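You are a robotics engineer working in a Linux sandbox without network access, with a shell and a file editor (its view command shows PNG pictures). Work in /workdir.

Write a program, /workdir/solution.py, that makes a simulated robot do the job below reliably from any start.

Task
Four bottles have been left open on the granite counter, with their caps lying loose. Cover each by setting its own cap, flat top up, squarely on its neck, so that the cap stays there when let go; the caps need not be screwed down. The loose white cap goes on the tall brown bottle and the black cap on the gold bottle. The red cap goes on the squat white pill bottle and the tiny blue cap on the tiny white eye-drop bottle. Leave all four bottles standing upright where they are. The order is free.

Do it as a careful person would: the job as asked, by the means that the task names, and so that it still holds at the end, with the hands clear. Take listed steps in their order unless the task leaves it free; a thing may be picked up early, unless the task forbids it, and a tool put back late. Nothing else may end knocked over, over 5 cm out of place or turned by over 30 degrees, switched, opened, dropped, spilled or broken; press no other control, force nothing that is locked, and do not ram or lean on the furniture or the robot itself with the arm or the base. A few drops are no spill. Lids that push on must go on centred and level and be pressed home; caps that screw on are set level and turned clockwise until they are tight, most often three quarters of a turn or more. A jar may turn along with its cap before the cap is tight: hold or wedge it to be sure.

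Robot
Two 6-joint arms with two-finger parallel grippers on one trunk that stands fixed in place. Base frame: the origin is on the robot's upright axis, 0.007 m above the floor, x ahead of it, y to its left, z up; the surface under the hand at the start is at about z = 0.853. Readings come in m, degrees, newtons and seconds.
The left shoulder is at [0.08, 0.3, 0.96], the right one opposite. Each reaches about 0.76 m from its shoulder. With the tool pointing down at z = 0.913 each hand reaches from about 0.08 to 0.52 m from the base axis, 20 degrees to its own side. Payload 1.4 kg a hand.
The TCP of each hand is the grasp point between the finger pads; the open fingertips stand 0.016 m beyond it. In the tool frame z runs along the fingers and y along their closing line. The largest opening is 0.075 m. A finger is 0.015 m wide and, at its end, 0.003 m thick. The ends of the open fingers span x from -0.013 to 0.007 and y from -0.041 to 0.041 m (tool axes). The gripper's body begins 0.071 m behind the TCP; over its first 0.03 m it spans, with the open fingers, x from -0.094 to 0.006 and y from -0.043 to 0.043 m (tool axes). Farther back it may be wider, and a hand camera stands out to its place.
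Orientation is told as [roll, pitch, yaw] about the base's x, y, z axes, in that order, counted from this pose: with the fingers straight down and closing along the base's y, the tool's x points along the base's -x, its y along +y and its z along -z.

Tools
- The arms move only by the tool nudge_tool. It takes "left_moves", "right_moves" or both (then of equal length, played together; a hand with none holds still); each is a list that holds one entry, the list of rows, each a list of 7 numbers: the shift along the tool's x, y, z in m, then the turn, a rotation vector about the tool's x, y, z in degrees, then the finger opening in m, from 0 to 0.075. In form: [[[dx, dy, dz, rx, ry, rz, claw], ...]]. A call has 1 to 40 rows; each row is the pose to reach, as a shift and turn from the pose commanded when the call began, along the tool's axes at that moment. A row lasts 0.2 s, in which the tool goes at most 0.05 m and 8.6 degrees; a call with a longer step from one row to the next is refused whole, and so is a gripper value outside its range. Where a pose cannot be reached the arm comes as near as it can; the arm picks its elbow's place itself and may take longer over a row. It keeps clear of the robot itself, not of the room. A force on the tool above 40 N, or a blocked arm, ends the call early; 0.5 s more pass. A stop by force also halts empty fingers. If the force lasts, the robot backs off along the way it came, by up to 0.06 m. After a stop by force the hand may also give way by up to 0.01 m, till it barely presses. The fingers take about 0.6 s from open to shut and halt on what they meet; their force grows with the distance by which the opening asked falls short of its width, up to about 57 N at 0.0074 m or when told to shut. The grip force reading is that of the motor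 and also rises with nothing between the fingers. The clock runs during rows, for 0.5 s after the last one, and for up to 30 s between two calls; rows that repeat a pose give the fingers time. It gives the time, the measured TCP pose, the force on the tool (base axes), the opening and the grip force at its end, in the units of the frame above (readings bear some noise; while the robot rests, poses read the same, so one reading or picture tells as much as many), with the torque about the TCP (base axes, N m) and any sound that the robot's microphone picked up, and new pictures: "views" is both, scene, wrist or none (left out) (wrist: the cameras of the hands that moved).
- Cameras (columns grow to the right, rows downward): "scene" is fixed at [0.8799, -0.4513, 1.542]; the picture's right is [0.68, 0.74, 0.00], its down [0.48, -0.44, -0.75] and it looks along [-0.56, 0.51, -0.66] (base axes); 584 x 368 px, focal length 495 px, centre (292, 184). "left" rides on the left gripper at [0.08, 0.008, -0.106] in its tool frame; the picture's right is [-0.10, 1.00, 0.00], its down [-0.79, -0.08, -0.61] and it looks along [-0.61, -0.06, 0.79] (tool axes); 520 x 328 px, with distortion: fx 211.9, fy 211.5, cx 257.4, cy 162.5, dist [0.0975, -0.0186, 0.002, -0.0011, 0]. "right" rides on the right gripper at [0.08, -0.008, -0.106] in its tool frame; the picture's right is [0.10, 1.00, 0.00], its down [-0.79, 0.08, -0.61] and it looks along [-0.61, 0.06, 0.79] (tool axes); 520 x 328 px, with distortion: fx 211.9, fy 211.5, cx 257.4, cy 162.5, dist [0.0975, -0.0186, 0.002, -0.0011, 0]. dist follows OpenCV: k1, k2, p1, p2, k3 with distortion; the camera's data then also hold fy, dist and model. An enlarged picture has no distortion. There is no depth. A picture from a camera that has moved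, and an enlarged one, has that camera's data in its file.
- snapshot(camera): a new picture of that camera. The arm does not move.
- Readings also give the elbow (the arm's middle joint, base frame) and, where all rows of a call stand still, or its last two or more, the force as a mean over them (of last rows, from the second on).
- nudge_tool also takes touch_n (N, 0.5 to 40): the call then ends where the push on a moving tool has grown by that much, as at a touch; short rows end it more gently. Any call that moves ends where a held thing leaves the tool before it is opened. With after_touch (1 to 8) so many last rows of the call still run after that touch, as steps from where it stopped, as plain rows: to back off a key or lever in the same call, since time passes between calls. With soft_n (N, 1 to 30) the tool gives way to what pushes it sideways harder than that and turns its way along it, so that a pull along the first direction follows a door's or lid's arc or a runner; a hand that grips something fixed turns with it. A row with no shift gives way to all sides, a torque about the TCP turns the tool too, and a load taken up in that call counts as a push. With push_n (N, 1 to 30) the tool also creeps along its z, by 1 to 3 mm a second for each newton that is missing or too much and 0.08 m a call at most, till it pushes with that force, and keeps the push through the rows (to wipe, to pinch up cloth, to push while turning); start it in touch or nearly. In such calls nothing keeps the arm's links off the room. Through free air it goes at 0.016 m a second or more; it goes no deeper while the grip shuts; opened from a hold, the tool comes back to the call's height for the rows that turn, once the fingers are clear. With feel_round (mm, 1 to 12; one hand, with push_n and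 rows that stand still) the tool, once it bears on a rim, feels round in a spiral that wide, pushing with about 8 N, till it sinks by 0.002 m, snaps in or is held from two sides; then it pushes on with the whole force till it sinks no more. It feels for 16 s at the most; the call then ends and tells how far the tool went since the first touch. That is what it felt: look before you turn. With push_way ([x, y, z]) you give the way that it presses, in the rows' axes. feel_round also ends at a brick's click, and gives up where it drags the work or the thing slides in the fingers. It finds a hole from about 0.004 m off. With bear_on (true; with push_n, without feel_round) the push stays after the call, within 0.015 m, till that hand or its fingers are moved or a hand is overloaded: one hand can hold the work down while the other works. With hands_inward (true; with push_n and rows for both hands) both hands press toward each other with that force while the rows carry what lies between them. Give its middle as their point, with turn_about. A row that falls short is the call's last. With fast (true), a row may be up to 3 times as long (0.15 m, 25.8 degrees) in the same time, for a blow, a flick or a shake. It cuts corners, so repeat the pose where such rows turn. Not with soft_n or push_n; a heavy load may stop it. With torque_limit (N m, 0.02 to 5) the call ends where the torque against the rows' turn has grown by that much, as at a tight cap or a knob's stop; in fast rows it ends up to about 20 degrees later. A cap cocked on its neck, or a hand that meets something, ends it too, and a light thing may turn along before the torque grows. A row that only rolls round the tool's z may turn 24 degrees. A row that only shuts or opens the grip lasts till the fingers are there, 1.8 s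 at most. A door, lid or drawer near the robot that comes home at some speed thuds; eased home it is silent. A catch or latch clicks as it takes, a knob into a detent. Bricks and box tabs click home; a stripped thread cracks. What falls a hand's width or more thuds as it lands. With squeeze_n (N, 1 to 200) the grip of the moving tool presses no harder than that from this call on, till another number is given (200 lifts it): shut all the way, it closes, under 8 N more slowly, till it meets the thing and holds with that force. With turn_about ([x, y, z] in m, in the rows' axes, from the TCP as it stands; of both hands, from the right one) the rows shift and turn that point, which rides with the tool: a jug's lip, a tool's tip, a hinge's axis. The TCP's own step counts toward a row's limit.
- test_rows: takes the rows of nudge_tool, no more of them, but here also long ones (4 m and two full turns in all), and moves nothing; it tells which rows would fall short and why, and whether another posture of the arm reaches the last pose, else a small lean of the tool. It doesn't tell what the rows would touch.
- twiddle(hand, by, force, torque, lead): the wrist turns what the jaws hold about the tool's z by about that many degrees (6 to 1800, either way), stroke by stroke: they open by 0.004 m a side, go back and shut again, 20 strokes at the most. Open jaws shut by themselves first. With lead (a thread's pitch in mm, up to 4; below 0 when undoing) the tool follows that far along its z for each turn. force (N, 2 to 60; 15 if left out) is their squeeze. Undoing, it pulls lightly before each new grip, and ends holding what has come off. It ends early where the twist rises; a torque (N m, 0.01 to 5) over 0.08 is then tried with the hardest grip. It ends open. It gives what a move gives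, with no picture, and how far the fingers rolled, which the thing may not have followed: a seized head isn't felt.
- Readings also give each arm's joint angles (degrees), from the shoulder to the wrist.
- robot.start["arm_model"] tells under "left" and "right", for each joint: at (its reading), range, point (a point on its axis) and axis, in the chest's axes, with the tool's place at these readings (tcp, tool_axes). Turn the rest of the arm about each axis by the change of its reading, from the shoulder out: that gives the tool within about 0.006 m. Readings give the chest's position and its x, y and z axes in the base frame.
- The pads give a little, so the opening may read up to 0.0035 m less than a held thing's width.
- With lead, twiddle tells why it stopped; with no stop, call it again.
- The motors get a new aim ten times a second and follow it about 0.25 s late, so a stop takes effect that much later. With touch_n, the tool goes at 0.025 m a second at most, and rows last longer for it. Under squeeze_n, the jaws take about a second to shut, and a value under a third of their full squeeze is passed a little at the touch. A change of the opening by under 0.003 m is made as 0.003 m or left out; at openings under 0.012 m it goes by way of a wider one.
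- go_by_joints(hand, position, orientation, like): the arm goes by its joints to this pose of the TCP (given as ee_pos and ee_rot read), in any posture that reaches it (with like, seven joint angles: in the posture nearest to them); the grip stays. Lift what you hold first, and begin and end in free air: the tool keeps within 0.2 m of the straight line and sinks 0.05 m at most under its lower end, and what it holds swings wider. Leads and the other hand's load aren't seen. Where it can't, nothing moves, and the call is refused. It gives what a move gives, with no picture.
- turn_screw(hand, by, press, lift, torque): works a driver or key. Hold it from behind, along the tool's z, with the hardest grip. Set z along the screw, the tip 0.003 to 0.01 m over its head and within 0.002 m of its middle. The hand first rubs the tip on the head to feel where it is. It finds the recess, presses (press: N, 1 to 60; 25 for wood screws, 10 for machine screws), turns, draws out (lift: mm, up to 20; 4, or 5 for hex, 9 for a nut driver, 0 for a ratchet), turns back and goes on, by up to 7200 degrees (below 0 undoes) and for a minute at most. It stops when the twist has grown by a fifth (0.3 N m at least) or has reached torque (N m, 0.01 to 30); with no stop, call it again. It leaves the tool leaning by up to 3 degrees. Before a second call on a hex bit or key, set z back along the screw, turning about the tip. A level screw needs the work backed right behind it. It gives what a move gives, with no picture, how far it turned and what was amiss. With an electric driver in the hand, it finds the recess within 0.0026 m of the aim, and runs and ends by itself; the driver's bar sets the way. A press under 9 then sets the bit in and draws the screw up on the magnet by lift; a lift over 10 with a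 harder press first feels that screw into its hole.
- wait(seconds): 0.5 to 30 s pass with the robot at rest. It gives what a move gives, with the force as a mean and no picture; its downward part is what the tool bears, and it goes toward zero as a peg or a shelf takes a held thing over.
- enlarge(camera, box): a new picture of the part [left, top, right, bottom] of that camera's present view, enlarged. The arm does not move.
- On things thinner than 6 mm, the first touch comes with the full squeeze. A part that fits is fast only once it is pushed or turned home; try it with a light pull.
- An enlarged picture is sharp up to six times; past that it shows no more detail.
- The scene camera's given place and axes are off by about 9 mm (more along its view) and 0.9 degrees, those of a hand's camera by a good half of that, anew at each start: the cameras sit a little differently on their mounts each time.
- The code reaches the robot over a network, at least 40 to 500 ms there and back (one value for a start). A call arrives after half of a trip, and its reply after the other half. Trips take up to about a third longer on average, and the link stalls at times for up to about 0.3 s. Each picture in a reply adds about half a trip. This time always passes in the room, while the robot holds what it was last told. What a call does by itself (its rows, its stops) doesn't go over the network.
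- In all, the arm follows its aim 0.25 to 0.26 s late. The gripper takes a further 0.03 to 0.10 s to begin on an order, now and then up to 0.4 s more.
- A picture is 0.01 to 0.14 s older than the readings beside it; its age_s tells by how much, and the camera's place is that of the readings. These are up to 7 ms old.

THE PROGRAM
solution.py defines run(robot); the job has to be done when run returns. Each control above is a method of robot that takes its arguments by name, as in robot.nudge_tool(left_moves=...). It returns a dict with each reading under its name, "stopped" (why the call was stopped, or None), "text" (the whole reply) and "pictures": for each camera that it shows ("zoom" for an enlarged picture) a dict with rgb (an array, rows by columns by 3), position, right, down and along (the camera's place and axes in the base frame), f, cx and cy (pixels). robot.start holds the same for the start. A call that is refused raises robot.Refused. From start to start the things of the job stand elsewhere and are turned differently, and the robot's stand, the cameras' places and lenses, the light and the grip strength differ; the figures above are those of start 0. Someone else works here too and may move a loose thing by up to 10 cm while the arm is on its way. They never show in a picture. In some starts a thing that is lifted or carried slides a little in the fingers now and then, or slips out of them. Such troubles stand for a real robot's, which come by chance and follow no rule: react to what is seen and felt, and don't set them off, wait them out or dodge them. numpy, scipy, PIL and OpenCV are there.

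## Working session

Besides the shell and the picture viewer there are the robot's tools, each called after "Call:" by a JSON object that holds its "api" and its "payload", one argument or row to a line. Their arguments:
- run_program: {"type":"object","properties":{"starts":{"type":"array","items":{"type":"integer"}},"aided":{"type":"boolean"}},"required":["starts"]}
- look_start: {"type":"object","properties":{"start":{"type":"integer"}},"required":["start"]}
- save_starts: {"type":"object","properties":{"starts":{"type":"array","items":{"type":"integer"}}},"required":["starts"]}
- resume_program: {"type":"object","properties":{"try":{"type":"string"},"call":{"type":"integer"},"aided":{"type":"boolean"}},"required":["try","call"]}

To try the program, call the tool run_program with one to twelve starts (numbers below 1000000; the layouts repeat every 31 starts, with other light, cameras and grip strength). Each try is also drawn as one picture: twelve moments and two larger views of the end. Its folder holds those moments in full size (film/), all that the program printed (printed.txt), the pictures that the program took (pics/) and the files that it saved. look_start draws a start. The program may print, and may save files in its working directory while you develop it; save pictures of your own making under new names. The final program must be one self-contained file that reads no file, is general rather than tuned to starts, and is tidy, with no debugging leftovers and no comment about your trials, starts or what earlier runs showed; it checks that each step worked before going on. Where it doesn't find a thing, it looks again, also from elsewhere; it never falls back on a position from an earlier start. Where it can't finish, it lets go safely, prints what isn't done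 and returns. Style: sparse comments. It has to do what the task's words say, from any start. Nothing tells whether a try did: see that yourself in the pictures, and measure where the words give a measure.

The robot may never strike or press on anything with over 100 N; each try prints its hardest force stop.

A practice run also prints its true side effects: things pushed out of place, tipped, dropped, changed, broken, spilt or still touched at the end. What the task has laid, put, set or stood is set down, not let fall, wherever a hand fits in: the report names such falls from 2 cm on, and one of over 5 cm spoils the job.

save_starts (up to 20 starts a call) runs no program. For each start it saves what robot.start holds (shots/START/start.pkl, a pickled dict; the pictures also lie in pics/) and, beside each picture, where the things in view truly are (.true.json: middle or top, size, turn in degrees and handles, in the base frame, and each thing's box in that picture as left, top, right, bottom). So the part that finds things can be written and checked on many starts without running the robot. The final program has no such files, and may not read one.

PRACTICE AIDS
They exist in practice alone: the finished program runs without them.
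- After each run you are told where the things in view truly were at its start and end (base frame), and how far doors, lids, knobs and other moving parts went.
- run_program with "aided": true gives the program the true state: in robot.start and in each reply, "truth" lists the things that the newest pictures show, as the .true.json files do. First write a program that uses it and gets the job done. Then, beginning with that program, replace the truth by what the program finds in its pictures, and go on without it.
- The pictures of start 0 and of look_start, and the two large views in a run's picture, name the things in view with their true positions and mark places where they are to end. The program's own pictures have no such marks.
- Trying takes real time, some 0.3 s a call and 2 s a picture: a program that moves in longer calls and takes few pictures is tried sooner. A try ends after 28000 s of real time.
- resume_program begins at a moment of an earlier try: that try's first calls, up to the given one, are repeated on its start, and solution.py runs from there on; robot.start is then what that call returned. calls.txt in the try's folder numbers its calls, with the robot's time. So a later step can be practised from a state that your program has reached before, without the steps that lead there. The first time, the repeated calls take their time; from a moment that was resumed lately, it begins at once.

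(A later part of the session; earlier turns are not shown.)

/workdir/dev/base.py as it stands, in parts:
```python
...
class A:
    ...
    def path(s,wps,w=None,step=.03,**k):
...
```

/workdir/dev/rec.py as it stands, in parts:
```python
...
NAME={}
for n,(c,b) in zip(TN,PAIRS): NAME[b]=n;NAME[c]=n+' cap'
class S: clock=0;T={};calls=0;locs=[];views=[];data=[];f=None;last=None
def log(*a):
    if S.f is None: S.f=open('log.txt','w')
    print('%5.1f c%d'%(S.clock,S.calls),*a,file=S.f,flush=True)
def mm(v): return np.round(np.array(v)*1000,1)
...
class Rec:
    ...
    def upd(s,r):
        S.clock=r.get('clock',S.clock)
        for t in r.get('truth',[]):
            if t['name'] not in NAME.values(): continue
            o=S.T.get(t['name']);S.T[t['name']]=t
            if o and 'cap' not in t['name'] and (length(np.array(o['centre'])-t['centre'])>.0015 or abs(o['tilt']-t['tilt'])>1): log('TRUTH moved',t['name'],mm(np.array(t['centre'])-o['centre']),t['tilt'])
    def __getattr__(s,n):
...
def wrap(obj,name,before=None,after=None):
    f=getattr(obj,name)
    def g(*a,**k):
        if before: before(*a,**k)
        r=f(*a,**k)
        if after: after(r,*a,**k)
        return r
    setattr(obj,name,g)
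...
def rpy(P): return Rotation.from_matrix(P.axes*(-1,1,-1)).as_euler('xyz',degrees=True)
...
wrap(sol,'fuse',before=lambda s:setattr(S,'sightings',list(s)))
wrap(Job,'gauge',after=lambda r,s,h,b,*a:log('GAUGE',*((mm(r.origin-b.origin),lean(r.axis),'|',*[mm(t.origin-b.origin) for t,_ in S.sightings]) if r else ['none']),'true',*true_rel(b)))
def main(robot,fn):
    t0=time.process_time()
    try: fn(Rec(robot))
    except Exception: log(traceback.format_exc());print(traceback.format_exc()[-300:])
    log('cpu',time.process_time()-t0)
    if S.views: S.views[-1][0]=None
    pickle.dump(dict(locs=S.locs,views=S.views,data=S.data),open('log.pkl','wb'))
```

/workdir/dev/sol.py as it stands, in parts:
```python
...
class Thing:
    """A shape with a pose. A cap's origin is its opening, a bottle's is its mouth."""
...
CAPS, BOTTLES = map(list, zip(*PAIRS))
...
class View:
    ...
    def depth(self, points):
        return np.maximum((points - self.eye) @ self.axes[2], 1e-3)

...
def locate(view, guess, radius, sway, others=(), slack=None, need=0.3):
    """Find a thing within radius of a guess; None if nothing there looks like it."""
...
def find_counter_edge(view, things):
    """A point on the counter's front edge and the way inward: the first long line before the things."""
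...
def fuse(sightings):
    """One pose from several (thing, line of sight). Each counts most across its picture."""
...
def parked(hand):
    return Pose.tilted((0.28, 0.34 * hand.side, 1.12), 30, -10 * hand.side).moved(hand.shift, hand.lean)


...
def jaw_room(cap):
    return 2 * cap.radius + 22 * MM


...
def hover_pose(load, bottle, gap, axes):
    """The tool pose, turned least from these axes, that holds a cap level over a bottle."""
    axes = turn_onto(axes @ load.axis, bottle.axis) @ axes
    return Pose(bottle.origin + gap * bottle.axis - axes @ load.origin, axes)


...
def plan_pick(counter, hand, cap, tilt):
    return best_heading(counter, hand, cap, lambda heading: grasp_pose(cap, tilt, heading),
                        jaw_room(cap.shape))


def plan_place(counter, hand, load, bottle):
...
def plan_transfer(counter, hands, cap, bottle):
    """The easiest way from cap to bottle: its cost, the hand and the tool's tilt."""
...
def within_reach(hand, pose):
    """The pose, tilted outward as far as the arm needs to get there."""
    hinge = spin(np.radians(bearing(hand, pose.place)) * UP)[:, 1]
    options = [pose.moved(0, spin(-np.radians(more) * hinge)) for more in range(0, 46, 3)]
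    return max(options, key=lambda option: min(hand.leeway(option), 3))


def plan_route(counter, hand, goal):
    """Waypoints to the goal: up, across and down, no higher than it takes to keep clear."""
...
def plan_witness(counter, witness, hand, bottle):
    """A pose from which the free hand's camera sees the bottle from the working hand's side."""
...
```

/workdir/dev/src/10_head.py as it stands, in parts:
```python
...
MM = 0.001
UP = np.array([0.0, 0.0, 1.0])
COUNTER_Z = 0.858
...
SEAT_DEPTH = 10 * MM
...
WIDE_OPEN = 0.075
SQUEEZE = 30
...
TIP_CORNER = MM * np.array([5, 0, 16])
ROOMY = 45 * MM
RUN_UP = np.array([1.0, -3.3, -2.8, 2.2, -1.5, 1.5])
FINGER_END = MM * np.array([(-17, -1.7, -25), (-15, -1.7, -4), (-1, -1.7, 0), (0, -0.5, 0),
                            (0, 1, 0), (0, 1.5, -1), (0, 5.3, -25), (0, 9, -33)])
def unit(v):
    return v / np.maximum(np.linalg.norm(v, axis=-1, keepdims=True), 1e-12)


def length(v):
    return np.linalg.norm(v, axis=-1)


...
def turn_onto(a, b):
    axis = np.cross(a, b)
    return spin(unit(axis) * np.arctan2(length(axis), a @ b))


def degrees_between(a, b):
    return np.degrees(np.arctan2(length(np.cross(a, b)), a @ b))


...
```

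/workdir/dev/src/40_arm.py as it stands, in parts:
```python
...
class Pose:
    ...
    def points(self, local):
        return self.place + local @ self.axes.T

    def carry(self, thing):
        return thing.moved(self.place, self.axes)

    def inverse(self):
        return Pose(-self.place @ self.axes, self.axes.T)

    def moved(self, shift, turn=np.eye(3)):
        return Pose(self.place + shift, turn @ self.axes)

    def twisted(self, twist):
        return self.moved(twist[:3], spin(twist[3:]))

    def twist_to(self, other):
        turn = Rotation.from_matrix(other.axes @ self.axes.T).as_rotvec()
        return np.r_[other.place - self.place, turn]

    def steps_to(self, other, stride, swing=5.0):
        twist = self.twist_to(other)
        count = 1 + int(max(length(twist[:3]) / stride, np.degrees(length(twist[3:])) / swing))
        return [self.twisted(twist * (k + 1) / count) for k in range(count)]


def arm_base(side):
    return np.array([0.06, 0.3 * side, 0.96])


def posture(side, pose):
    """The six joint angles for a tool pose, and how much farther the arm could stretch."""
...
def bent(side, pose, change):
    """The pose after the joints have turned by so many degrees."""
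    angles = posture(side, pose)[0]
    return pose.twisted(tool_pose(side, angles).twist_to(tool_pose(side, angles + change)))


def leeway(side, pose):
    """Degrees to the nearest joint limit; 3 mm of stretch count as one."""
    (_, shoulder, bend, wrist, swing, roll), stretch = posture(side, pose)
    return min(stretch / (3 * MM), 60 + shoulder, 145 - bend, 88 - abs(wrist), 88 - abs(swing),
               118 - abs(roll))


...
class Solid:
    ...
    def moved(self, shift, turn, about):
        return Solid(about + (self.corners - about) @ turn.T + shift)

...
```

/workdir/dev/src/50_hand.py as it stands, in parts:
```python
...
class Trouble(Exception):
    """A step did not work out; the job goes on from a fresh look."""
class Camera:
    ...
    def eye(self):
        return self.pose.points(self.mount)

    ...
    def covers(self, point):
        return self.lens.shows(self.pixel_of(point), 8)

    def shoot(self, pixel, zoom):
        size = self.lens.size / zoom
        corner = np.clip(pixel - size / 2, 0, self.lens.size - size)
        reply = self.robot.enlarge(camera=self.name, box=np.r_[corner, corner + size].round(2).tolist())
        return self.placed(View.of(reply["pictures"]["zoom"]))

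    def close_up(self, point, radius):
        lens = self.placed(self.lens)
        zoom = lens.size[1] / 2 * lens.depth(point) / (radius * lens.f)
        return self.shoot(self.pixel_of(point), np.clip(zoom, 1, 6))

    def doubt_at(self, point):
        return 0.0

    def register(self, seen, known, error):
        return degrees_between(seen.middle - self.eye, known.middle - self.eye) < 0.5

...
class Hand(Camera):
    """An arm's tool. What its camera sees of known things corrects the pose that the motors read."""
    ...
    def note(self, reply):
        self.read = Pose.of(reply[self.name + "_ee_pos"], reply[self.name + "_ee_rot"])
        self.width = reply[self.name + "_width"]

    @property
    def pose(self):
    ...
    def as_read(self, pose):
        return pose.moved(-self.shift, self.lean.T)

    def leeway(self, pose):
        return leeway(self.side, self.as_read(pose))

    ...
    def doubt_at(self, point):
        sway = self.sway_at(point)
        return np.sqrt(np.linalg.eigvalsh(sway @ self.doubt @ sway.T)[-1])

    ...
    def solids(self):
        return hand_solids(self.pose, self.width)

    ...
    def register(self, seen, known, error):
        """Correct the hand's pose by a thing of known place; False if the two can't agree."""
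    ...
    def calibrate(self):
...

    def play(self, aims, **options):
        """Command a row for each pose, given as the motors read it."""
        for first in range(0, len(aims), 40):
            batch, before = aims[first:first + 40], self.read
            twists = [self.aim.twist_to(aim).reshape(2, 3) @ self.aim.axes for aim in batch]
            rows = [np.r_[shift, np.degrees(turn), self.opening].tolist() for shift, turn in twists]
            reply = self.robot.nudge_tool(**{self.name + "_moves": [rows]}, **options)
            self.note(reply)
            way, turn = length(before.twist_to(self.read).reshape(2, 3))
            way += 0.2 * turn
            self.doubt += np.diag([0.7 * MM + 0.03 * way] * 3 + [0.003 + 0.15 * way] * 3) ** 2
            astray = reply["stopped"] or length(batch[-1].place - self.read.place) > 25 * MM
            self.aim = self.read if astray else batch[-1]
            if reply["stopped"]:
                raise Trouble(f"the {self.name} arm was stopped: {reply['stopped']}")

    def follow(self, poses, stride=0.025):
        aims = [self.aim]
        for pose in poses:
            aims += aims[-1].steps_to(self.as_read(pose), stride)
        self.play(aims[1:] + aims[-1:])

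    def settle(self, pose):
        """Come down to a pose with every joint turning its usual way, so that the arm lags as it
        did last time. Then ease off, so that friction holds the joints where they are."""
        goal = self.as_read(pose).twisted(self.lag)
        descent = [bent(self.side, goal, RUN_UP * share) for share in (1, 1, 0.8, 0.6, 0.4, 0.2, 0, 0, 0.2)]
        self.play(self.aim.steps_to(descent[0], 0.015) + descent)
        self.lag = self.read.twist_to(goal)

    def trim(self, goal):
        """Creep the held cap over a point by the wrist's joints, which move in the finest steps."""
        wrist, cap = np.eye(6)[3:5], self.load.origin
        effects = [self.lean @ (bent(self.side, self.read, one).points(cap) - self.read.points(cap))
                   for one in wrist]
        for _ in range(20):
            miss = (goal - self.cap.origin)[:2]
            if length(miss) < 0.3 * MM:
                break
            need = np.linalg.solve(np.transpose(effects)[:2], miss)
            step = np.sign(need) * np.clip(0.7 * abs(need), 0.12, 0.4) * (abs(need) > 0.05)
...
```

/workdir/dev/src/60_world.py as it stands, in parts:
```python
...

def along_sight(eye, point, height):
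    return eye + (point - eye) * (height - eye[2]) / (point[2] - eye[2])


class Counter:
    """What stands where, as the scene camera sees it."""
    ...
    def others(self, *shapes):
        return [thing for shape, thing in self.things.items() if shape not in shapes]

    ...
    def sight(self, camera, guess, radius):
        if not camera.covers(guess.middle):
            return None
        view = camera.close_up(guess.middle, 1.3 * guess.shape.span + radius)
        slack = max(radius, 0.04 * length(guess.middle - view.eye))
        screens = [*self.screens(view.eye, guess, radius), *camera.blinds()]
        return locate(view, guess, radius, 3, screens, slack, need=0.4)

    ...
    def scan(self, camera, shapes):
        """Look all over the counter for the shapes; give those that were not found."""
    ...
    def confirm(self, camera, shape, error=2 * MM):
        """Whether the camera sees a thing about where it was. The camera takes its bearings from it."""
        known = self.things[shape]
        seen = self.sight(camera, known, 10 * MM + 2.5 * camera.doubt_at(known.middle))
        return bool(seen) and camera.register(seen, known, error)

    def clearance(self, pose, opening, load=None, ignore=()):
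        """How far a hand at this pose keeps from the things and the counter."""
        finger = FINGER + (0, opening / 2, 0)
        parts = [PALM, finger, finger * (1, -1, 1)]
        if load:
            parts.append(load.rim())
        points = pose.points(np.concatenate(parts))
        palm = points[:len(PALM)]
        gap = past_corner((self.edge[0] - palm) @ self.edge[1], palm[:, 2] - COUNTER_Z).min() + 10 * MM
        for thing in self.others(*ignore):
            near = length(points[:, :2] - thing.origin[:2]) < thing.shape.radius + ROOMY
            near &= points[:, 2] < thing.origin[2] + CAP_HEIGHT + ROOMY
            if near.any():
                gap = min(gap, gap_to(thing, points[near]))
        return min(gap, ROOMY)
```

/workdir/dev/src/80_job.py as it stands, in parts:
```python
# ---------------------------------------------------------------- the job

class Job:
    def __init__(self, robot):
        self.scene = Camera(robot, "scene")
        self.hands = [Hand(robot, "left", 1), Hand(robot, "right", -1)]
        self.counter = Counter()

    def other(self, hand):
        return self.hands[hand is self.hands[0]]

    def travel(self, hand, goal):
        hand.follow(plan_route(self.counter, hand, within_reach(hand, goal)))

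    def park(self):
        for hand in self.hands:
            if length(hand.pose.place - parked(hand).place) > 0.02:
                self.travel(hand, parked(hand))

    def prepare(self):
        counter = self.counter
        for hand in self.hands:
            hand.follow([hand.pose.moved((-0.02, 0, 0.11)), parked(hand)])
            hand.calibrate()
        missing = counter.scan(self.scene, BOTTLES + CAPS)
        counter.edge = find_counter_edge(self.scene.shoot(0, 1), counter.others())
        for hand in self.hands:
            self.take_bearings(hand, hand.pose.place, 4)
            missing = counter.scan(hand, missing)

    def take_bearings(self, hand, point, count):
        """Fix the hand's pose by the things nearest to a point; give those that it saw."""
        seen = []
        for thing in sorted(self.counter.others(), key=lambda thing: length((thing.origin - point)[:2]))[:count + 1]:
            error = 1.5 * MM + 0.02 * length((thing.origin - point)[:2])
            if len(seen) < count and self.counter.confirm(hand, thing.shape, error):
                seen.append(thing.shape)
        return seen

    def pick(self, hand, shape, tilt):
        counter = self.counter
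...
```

View /workdir/dev/a.png

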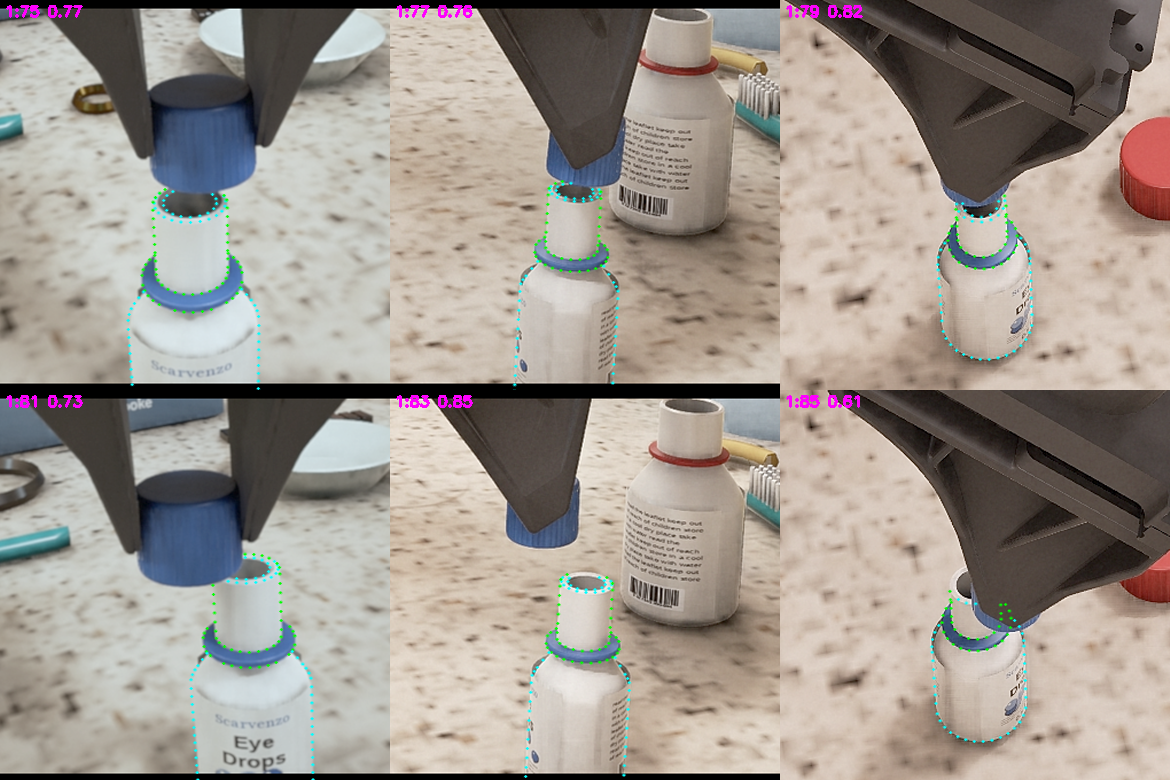

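```bash
cd /workdir/dev && python - <<'EOF'
import re
def sub(f,a,b):
    s=open(f).read(); assert a in s,(f,a); open(f,'w').write(s.replace(a,b,1))
f='src/50_hand.py'
s=open(f).read()
i=s.index("    def play(self")
s=s[:i]+'''    def play(self, aims, **options):
        """Command a row for each pose, given as the motors read it."""
        for first in range(0, len(aims), 40):
            batch, before = aims[first:first + 40], self.joints
            twists = [self.aim.twist_to(aim).reshape(2, 3) @ self.aim.axes for aim in batch]
            rows = [np.r_[shift, np.degrees(turn), self.opening].tolist() for shift, turn in twists]
            reply = self.robot.nudge_tool(**{self.name + "_moves": [rows]}, **options)
            self.note(reply)
            turn = min(length(self.joints - before), 50)
            self.doubt += np.diag([(0.3 + 0.25 * turn) * MM] * 3 + [0.0008 * turn] * 3) ** 2
            astray = reply["stopped"] or "out of reach" in reply["text"] and leeway(self.side, batch[-1]) < 1
            self.aim = self.read if astray or length(batch[-1].place - self.read.place) > 25 * MM else batch[-1]
            if self.load and not self.spans(self.load.shape):
                lost, self.load = self.load, None
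                raise Trouble(f"the {lost.shape.name} slipped out of the fingers")
            if reply["stopped"]:
                raise Trouble(f"the {self.name} arm was stopped: {reply['stopped']}")

    def spans(self, cap):
        return -5 * MM < self.width - 2 * cap.radius < 3 * MM

    def follow(self, poses, stride=0.025):
        aims = [self.aim]
        for pose in poses:
            aims += aims[-1].steps_to(self.as_read(pose), stride)
        self.play(aims[1:] + aims[-1:])

    def settle(self, pose):
        """Come down to a pose with every joint turning its usual way, so that the arm lags as it
        did last time. Then ease off, so that friction holds the joints where they are."""
        goal = self.as_read(pose).twisted(self.lag)
        descent = [bent(self.side, goal, RUN_UP * share) for share in (1, 1, 0.8, 0.6, 0.4, 0.2, 0, 0, 0.2)]
        self.play(self.aim.steps_to(descent[0], 0.015) + descent)
        self.lag = self.read.twist_to(goal)

    def dip(self, depth):
        """Lower the tool by the shoulder alone, while friction keeps the other joints still."""
        angle = np.degrees(depth / length((self.aim.place - arm_base(self.side))[:2]))
        self.play([bent(self.side, self.aim, angle * np.eye(6)[1])])

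    def trim(self, miss):
        """Shift the held cap sideways by the wrist's joints, which move in the finest steps."""
        wrist, cap = np.eye(6)[3:5], self.load.origin
        effects = [self.lean @ (bent(self.side, self.read, one).points(cap) - self.read.points(cap))
                   for one in wrist]
        need = np.linalg.solve(np.transpose(effects)[:2], miss)
        step = np.sign(need) * np.clip(0.7 * abs(need), 0.12, 0.4) * (abs(need) > 0.05)
        self.play([bent(self.side, self.aim, step @ wrist)])

    def creep(self, mouth, final_gap):
        """Lower the held cap in small steps, keeping it over the mouth while it is above it."""
        allowance = self.cap.origin[2] - mouth[2] - final_gap + DEAD_BAND
        for _ in range(60):
            *aside, gap = self.cap.origin - mouth
            if gap > 0.4 * MM and length(aside) > 0.25 * MM + 0.08 * gap:
                self.trim(-np.array(aside))
            elif gap > final_gap and allowance > 0:
                self.dip(2 * MM)
                allowance -= 2 * MM
            else:
                break

    def ease_up(self, height):
        for _ in range(12):
            if self.cap.origin[2] < height:
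                self.dip(-3 * MM)

    def grip(self, opening, **options):
        self.opening = opening
        self.play([self.aim] * 3, **options)


'''
s=s.replace('''        self.width = reply[self.name + "_width"]
''','''        self.width = reply[self.name + "_width"]
        self.joints = posture(self.side, self.read)[0]
''')
open(f,'w').write(s)
sub('src/10_head.py','ROOMY = 45 * MM\n','ROOMY = 45 * MM\nDEAD_BAND = 10 * MM\n')
sub('src/40_arm.py','''3 mm of stretch count as one."""''','''5 mm of stretch count as one."""''')
sub('src/40_arm.py','stretch / (3 * MM)','stretch / (5 * MM)')
sub('src/60_world.py','''        if not camera.covers(guess.middle):
''','''        if not camera.covers(guess.origin) or camera.eye[2] < COUNTER_Z + 10 * MM:
''')
sub('src/60_world.py','''    def clearance(self''','''    def capped(self, cap, bottle):
        if cap not in self.things or bottle not in self.things:
            return False
        return seated(self.things[cap], self.things[bottle])

    def clearance(self''')
sub('src/60_world.py','''def along_sight(''','''def seated(cap, bottle):
    *aside, gap = cap.origin - bottle.origin
    return length(aside) < 3 * MM and gap < 2 * MM - SEAT_DEPTH and degrees_between(cap.axis, UP) < 8


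def along_sight(''')
open('src/80_job.py','w').write('''# ---------------------------------------------------------------- the job

class Job:
    def __init__(self, robot):
        self.robot = robot
        self.scene = Camera(robot, "scene")
        self.hands = [Hand(robot, "left", 1), Hand(robot, "right", -1)]
        self.counter = Counter()
        self.tries = dict.fromkeys(CAPS, 0)

    def other(self, hand):
        return self.hands[hand is self.hands[0]]

    def travel(self, hand, goal):
        hand.follow(plan_route(self.counter, hand, within_reach(hand, goal)))

    def park(self):
        for hand in sorted(self.hands, key=lambda hand: -hand.pose.place[2]):
            if length(hand.pose.place - parked(hand).place) > 0.02:
                self.travel(hand, parked(hand))

    def prepare(self):
        for hand in self.hands:
            hand.follow([hand.pose.moved((-0.02, 0, 0.11)), parked(hand)])
            hand.calibrate()
        self.counter.scan(self.scene, self.missing())
        self.counter.edge = find_counter_edge(self.scene.shoot(0, 1), self.counter.others())

    def missing(self):
        held = [hand.load.shape for hand in self.hands if hand.load]
        return [shape for shape in BOTTLES + CAPS if shape not in [*held, *self.counter.things]]

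    def survey(self):
        """Draw back, check that all is where it was, and look for what is not."""
        counter = self.counter
        self.park()
        counter.things = {shape: thing for shape, thing in counter.things.items()
                          if counter.confirm(self.scene, shape)}
        counter.scan(self.scene, self.missing())
        for hand in self.hands:
            if self.missing():
                self.take_bearings(hand, hand.pose.place, 4)
                counter.scan(hand, self.missing())

    def take_bearings(self, hand, point, count):
        """Fix the hand's pose by the things nearest to a point."""
        def distance(thing):
            return length((thing.origin - point)[:2])

        for thing in sorted(self.counter.others(), key=distance)[:count + 1]:
            if count:
                count -= self.counter.confirm(hand, thing.shape, 1.5 * MM + 0.02 * distance(thing))

    def insist(self, hand, shape):
        if not self.counter.confirm(hand, shape, 0.5 * MM):
            raise Trouble(f"the {shape.name} is not seen where it was")

    def pick(self, hand, cap, grasp):
        counter, shape = self.counter, cap.shape
        back = -unit(grasp.axes[:, 2] * (1, 1, 0))
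        hand.opening = jaw_room(shape)
        self.take_bearings(hand, cap.origin, 3)
        self.travel(hand, grasp.moved(0.18 * UP + 0.11 * back))
        self.take_bearings(hand, cap.origin, 3)
        for rise, stand_off in ((0.08, 0.02), (0.035, 0)):
            self.travel(hand, grasp.moved(rise * UP + stand_off * back))
            self.insist(hand, shape)
        hand.settle(grasp.moved(14 * MM * UP))
        counter.confirm(hand, shape, 0.5 * MM)
        for _ in range(4):
            if length(hand.pose.place - grasp.place) > 1.8 * MM:
                hand.settle(grasp)
        hand.grip(0, squeeze_n=SQUEEZE)
        if not hand.spans(shape):
            hand.grip(jaw_room(shape))
            raise Trouble(f"the fingers did not close on the {shape.name}")
        load = hand.pose.inverse().carry(counter.things.pop(shape))
        hand.load = Thing(shape, load.origin * (1, 0, 1), load.axis * (1, 0, 1))
        hand.follow([within_reach(hand, grasp.moved(0.04 * UP))], 0.012)
        self.check_load(hand)

    def check_load(self, hand):
        cap = hand.cap
        view = hand.close_up(cap.middle, 1.3 * cap.shape.span + 8 * MM)
        seen = locate(view, cap, 8 * MM, 8, hand.solids(), 3 * MM)
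        if seen:
            hand.load = hand.pose.inverse().carry(seen)

    def gauge(self, hand, cap, bottle):
        """The cap's pose over the bottle, from the pictures that show them both."""
        sightings = []
        for camera in (hand, self.other(hand), self.scene):
            radius = 6 * MM + 2 * camera.doubt_at(bottle.origin)
            middle = (cap.middle + bottle.middle) / 2
            if not camera.covers(middle):
                continue
            view = camera.close_up(middle, length(cap.middle - middle) + 1.2 * cap.shape.span + radius)
            screens = self.counter.screens(view.eye, bottle)
            neck = locate(view, bottle, radius, 2, [cap, *screens], max(radius, 0.02 * view.depth(middle)))
            if not neck:
                continue
            turn, parts = turn_onto(bottle.axis, neck.axis), [cap, *hand.solids()]
            if not (camera is hand and hand.load):
                parts = [part.moved(neck.origin - bottle.origin, turn, bottle.origin) for part in parts]
            seen = locate(view, parts[0], 6 * MM, 5, screens + parts[1:])
            camera.register(neck, bottle, 0.3 * MM)
            if seen:
                sightings.append((seen.moved(bottle.origin - neck.origin, turn.T, neck.origin),
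                                  turn.T @ (seen.origin - view.eye)))
                cap = fuse(sightings)
        if not sightings:
            raise Trouble(f"the {cap.shape.name} is not seen over the {bottle.shape.name}")
        return cap

    def approach(self, hand, bottle, pose):
        witness = self.other(hand)
        self.travel(hand, pose.moved(0.035 * UP))
        self.check_load(hand)
        self.insist(hand, bottle.shape)
        witness.opening = WIDE_OPEN
        self.travel(witness, plan_witness(self.counter, witness, hand, bottle))
        self.take_bearings(witness, bottle.origin, 3)
        hand.settle(within_reach(hand, hover_pose(hand.load, bottle, 12 * MM, pose.axes)))

    def seat(self, hand, bottle):
        """Line the cap up and lower it, again and again, until it is seen all the way on the neck."""
        for _ in range(40):
            cap = self.gauge(hand, hand.cap, bottle)
            hand.load = hand.pose.inverse().carry(cap)
            if seated(cap, bottle):
                return
            *aside, gap = cap.origin - bottle.origin
            if gap < -1.5 * MM and length(aside) < 2.5 * MM:
                hand.creep(bottle.origin, MM - SEAT_DEPTH)
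                continue
            hand.ease_up(bottle.origin[2] + MM)
            if length(aside) > 4 * MM or degrees_between(cap.axis, UP) > 3.5:
                hand.settle(hover_pose(hand.load, bottle, 6 * MM, hand.pose.axes))
            else:
                hand.creep(bottle.origin, 4 * MM if gap > 6 * MM else -3 * MM)
        raise Trouble(f"the {cap.shape.name} would not go over the neck")

    def let_go(self, hand):
        cap, hand.load = hand.cap, None
        hand.grip(jaw_room(cap.shape))
        hand.follow([within_reach(hand, hand.pose.moved(0.035 * UP))], 0.008)
        return cap

    def advance(self):
        """Do the next piece of the job; False when nothing is left that can be done."""
        counter, things = self.counter, self.counter.things
        self.survey()
        hand = next((hand for hand in self.hands if hand.load), None)
        if not hand:
            plans = [(*plan_transfer(counter, self.hands, things[cap], things[bottle]), cap)
                     for cap, bottle in PAIRS if cap in things and bottle in things
                     and not counter.capped(cap, bottle) and self.tries[cap] < 3]
            if not plans:
                return False
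            _, hand, tilt, cap = min(plans, key=lambda plan: plan[0] + 20 * self.tries[plan[3]])
            self.tries[cap] += 1
            self.pick(hand, things[cap], plan_pick(counter, hand, things[cap], tilt)[1])
        bottle = things[dict(PAIRS)[hand.load.shape]]
        self.approach(hand, bottle, plan_place(counter, hand, hand.load, bottle)[1])
        self.seat(hand, bottle)
        cap = self.let_go(hand)
        things[cap.shape] = self.gauge(hand, cap, bottle)
        return True

    def work(self):
        self.prepare()
        for _ in range(10):
            try:
                if not self.advance():
                    break
            except Trouble as trouble:
                print(f"Looking again, since {trouble}.")
        for cap, bottle in PAIRS:
            if not self.counter.capped(cap, bottle):
                print(f"Not done: the {cap.name} is not on the {bottle.name}.")


def run(robot):
    Job(robot).work()
''')
s=open('rec.py').read()
s=re.sub(r"wrap\(Hand,'dip'.*\n","""wrap(Hand,'creep',before=lambda s,*d:setattr(S,'c0',S.calls),after=lambda r,s,m,g:log('creep',mm(g),'->',mm(s.cap.origin-m),'n',S.calls-S.c0,'lee %.1f'%s.leeway(s.pose),'w%.1f'%(s.width*1000)))
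wrap(Job,'survey',before=lambda s:log('SURVEY'),after=lambda r,s:log('SURVEYED missing',[x.name for x in s.missing()]))
wrap(Job,'pick',before=lambda s,h,c,g:log('PICK',c.shape.name,h.name,rpy(g)))
wrap(Job,'seat',before=lambda s,*a:setattr(S,'g0',S.ng),after=lambda r,s,h,b:(log('SEATED',b.shape.name,S.ng-S.g0),print(h.load.shape.name,S.ng-S.g0,end='; ')))
sol.print=lambda *a:(log('PRINT',*a),print(*a))
S.ng=0
wrap(Job,'gauge',before=lambda *a:setattr(S,'ng',S.ng+1))
""",s)
s=s.replace("wrap(Job,'gauge',after=lambda r,s,h,b,*a:","wrap(Job,'gauge',after=lambda r,s,h,c,b,*a:")
s=s.replace("            if o and 'cap' not in t['name'] and","            if o and t['name'] not in S.held and")
s=s.replace("f=None;last=None","f=None;last=None;held=[]")
s=s.replace("def main(","wrap(Hand,'play',before=lambda s,*a,**k:s.load and setattr(S,'held',[NAME[s.load.shape]]))\nwrap(Job,'survey',after=lambda r,s:setattr(S,'held',[NAME[h.load.shape] for h in s.hands if h.load]))\ndef main(")
open('rec.py','w').write(s)
EOF
./build.sh; cat > ../solution.py <<'EOF'
import sys; sys.path.insert(0,'/workdir/dev')
from rec import *
def run(robot): main(robot,sol.run)
EOF
cp ../solution.py logged.py; cat plan_test.py; python plan_test.py | tail -34
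```

```text
from tools import *
import os,time;os.chdir('/workdir')
from lay import truth
class R: pass
for s in range(31):
    r=R();r.start=pickle.load(open(f'shots/{s}/start.pkl','rb'));T=truth(s)
    job=Job(r);C=job.counter
    if len([n for n in SH if n in T])<8: print(s,'partial');continue
    for n in SH: C.things[SH[n]]=resting(SH[n],true_thing(T,n).middle)
    for h in job.hands: h.shift=np.array([0,0,COUNTER_Z-T['peroxide']['foot_top_z'][0]])
    a=np.radians(T['fish oil cap']['yaw']);inw=np.array([np.cos(a),np.sin(a),0])
    C.edge=(C.things[SH['fish oil cap']].origin-.062*inw,inw)
    t0=time.time();o=[]
    for c,b in PAIRS:
        cost,h,tilt=plan_transfer(C,job.hands,C.things[c],C.things[b])
        g=plan_pick(C,h,C.things[c],tilt)[1];load=g.inverse().carry(C.things[c]);p=plan_place(C,h,load,C.things[b])[1]
        o.append('%s%d c%4.1f gap%2.0f/%2.0f lee%2.0f'%(h.name[0],tilt,cost,C.clearance(g,jaw_room(c),None,[c])*1000,C.clearance(p,jaw_room(c),load,[b])*1000,h.leeway(p)))
    print('%2d'%s,' | '.join(o),round(time.time()-t0,1))
 0 r38 c 1.7 gap38/45 lee25 | r42 c 4.7 gap36/36 lee13 | r34 c 0.7 gap45/41 lee 8 | l26 c 0.0 gap45/45 lee11 0.9
 1 r54 c 4.3 gap45/45 lee 7 | r38 c 0.8 gap44/45 lee 9 | l54 c 4.0 gap37/45 lee 8 | l42 c 1.0 gap45/45 lee11 0.6
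 2 r58 c 4.6 gap45/45 lee10 | r38 c 0.9 gap41/45 lee 8 | l34 c 1.5 gap36/45 lee20 | l34 c 0.5 gap45/37 lee10 0.9
 3 r42 c 1.0 gap45/45 lee11 | r58 c13.6 gap13/45 lee32 | l50 c 3.3 gap35/45 lee 8 | l46 c 2.3 gap45/45 lee 7 0.8
 4 r58 c 4.6 gap45/45 lee10 | l54 c 3.5 gap45/45 lee10 | l30 c 0.1 gap43/45 lee 9 | l30 c 0.1 gap40/45 lee20 0.7
 5 r50 c 2.8 gap45/45 lee 9 | r46 c 2.0 gap40/45 lee 8 | l46 c 1.7 gap45/45 lee11 | l34 c 0.2 gap45/45 lee10 0.7
 6 r54 c 3.4 gap45/45 lee10 | r46 c 2.4 gap32/45 lee10 | l26 c10.8 gap13/45 lee21 | l30 c 0.1 gap40/45 lee15 0.9
 7 r46 c 1.7 gap45/45 lee10 | l54 c 3.5 gap44/45 lee 9 | l34 c 0.6 gap37/45 lee18 | l34 c 2.8 gap32/45 lee34 0.8
 8 r38 c 0.8 gap45/45 lee 9 | r38 c 0.9 gap45/45 lee 8 | r42 c 2.2 gap34/45 lee 7 | l58 c 5.7 gap45/38 lee 7 0.8
 9 r62 c 5.9 gap45/45 lee10 | l58 c 4.7 gap41/45 lee 9 | l46 c 6.5 gap30/31 lee 7 | l26 c 0.0 gap45/45 lee14 0.7
10 r46 c 1.7 gap45/45 lee10 | r42 c 3.9 gap45/24 lee 9 | l46 c 1.7 gap44/45 lee11 | l26 c 3.3 gap23/45 lee26 0.9
11 r42 c 8.4 gap20/45 lee31 | r46 c 4.3 gap38/45 lee11 | l38 c 0.9 gap45/45 lee 8 | l34 c 0.2 gap45/45 lee 9 0.8
12 r38 c 0.9 gap38/45 lee14 | l46 c 2.4 gap45/45 lee 7 | l30 c 0.2 gap45/45 lee 9 | l30 c 0.0 gap45/45 lee12 0.8
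13 r54 c 3.9 gap45/45 lee 8 | r46 c 2.0 gap45/45 lee 8 | l26 c 4.5 gap21/45 lee29 | l42 c 1.2 gap39/40 lee10 0.8
14 r42 c 1.0 gap45/45 lee11 | r50 c 3.5 gap45/36 lee 8 | r54 c 3.7 gap38/45 lee 9 | l54 c 3.4 gap45/45 lee10 0.6
15 r42 c 1.0 gap45/45 lee10 | r42 c 1.0 gap45/45 lee11 | l34 c 1.3 gap35/45 lee16 | l42 c 5.7 gap27/45 lee11 0.8
16 r38 c 3.2 gap36/45 lee19 | l34 c120.8 gap 3/45 lee19 | l34 c 4.0 gap28/45 lee12 | l26 c 0.0 gap45/45 lee23 1.0
17 r42 c 1.0 gap45/45 lee10 | r46 c 1.7 gap45/45 lee10 | r38 c 6.9 gap18/45 lee 9 | l50 c 2.7 gap45/43 lee 9 0.9
18 r46 c 1.7 gap43/45 lee11 | r58 c 5.6 gap45/45 lee 7 | l50 c 3.9 gap45/30 lee 8 | l38 c 0.6 gap45/41 lee 9 0.7
19 r42 c 6.8 gap23/45 lee26 | r54 c 7.9 gap32/45 lee 8 | l38 c 1.2 gap36/45 lee 9 | l66 c 9.7 gap45/31 lee 6 0.7
20 r54 c 3.5 gap45/45 lee10 | r46 c 2.4 gap40/45 lee 8 | l38 c 1.7 gap34/45 lee 8 | l34 c 0.2 gap45/45 lee10 0.8
21 r58 c 5.3 gap45/45 lee 8 | l46 c 1.7 gap45/45 lee 9 | l46 c 2.4 gap38/33 lee10 | l34 c 3.8 gap29/45 lee29 0.7
22 r50 c 2.5 gap45/45 lee10 | r42 c 1.0 gap45/45 lee10 | l46 c 1.7 gap45/45 lee10 | l26 c 1.1 gap35/45 lee27 0.8
23 r54 c 3.5 gap45/45 lee 9 | l46 c 2.0 gap45/45 lee 8 | l30 c 0.1 gap41/45 lee15 | l34 c 0.4 gap45/45 lee 9 0.7
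24 r50 c 2.5 gap45/45 lee11 | r34 c 4.7 gap27/45 lee12 | l58 c 9.2 gap21/40 lee 8 | l26 c 2.7 gap31/45 lee19 0.9
25 r50 c 2.8 gap45/45 lee 9 | l42 c 1.0 gap45/45 lee10 | l34 c 0.2 gap45/41 lee10 | l38 c 0.6 gap45/45 lee 9 0.8
26 r54 c 3.4 gap45/45 lee10 | l46 c 1.7 gap45/45 lee10 | l30 c 0.1 gap45/45 lee 9 | l26 c 4.0 gap23/45 lee27 0.7
27 r46 c 1.7 gap45/45 lee10 | r42 c 1.0 gap45/45 lee10 | l54 c 4.2 gap45/45 lee 7 | l42 c 1.2 gap45/45 lee 9 0.6
28 r46 c 1.8 gap45/45 lee 9 | l54 c 4.9 gap39/31 lee 8 | l34 c 0.4 gap44/45 lee 9 | l50 c 2.5 gap45/45 lee11 0.8
29 r46 c 1.7 gap45/45 lee10 | r54 c16.2 gap38/12 lee 5 | l34 c 0.2 gap40/45 lee11 | l30 c 0.9 gap34/45 lee20 0.8
30 r42 c 1.0 gap45/45 lee10 | r38 c 2.3 gap32/45 lee16 | l38 c 2.0 gap34/43 lee12 | l42 c 1.6 gap45/34 lee10 0.9
```

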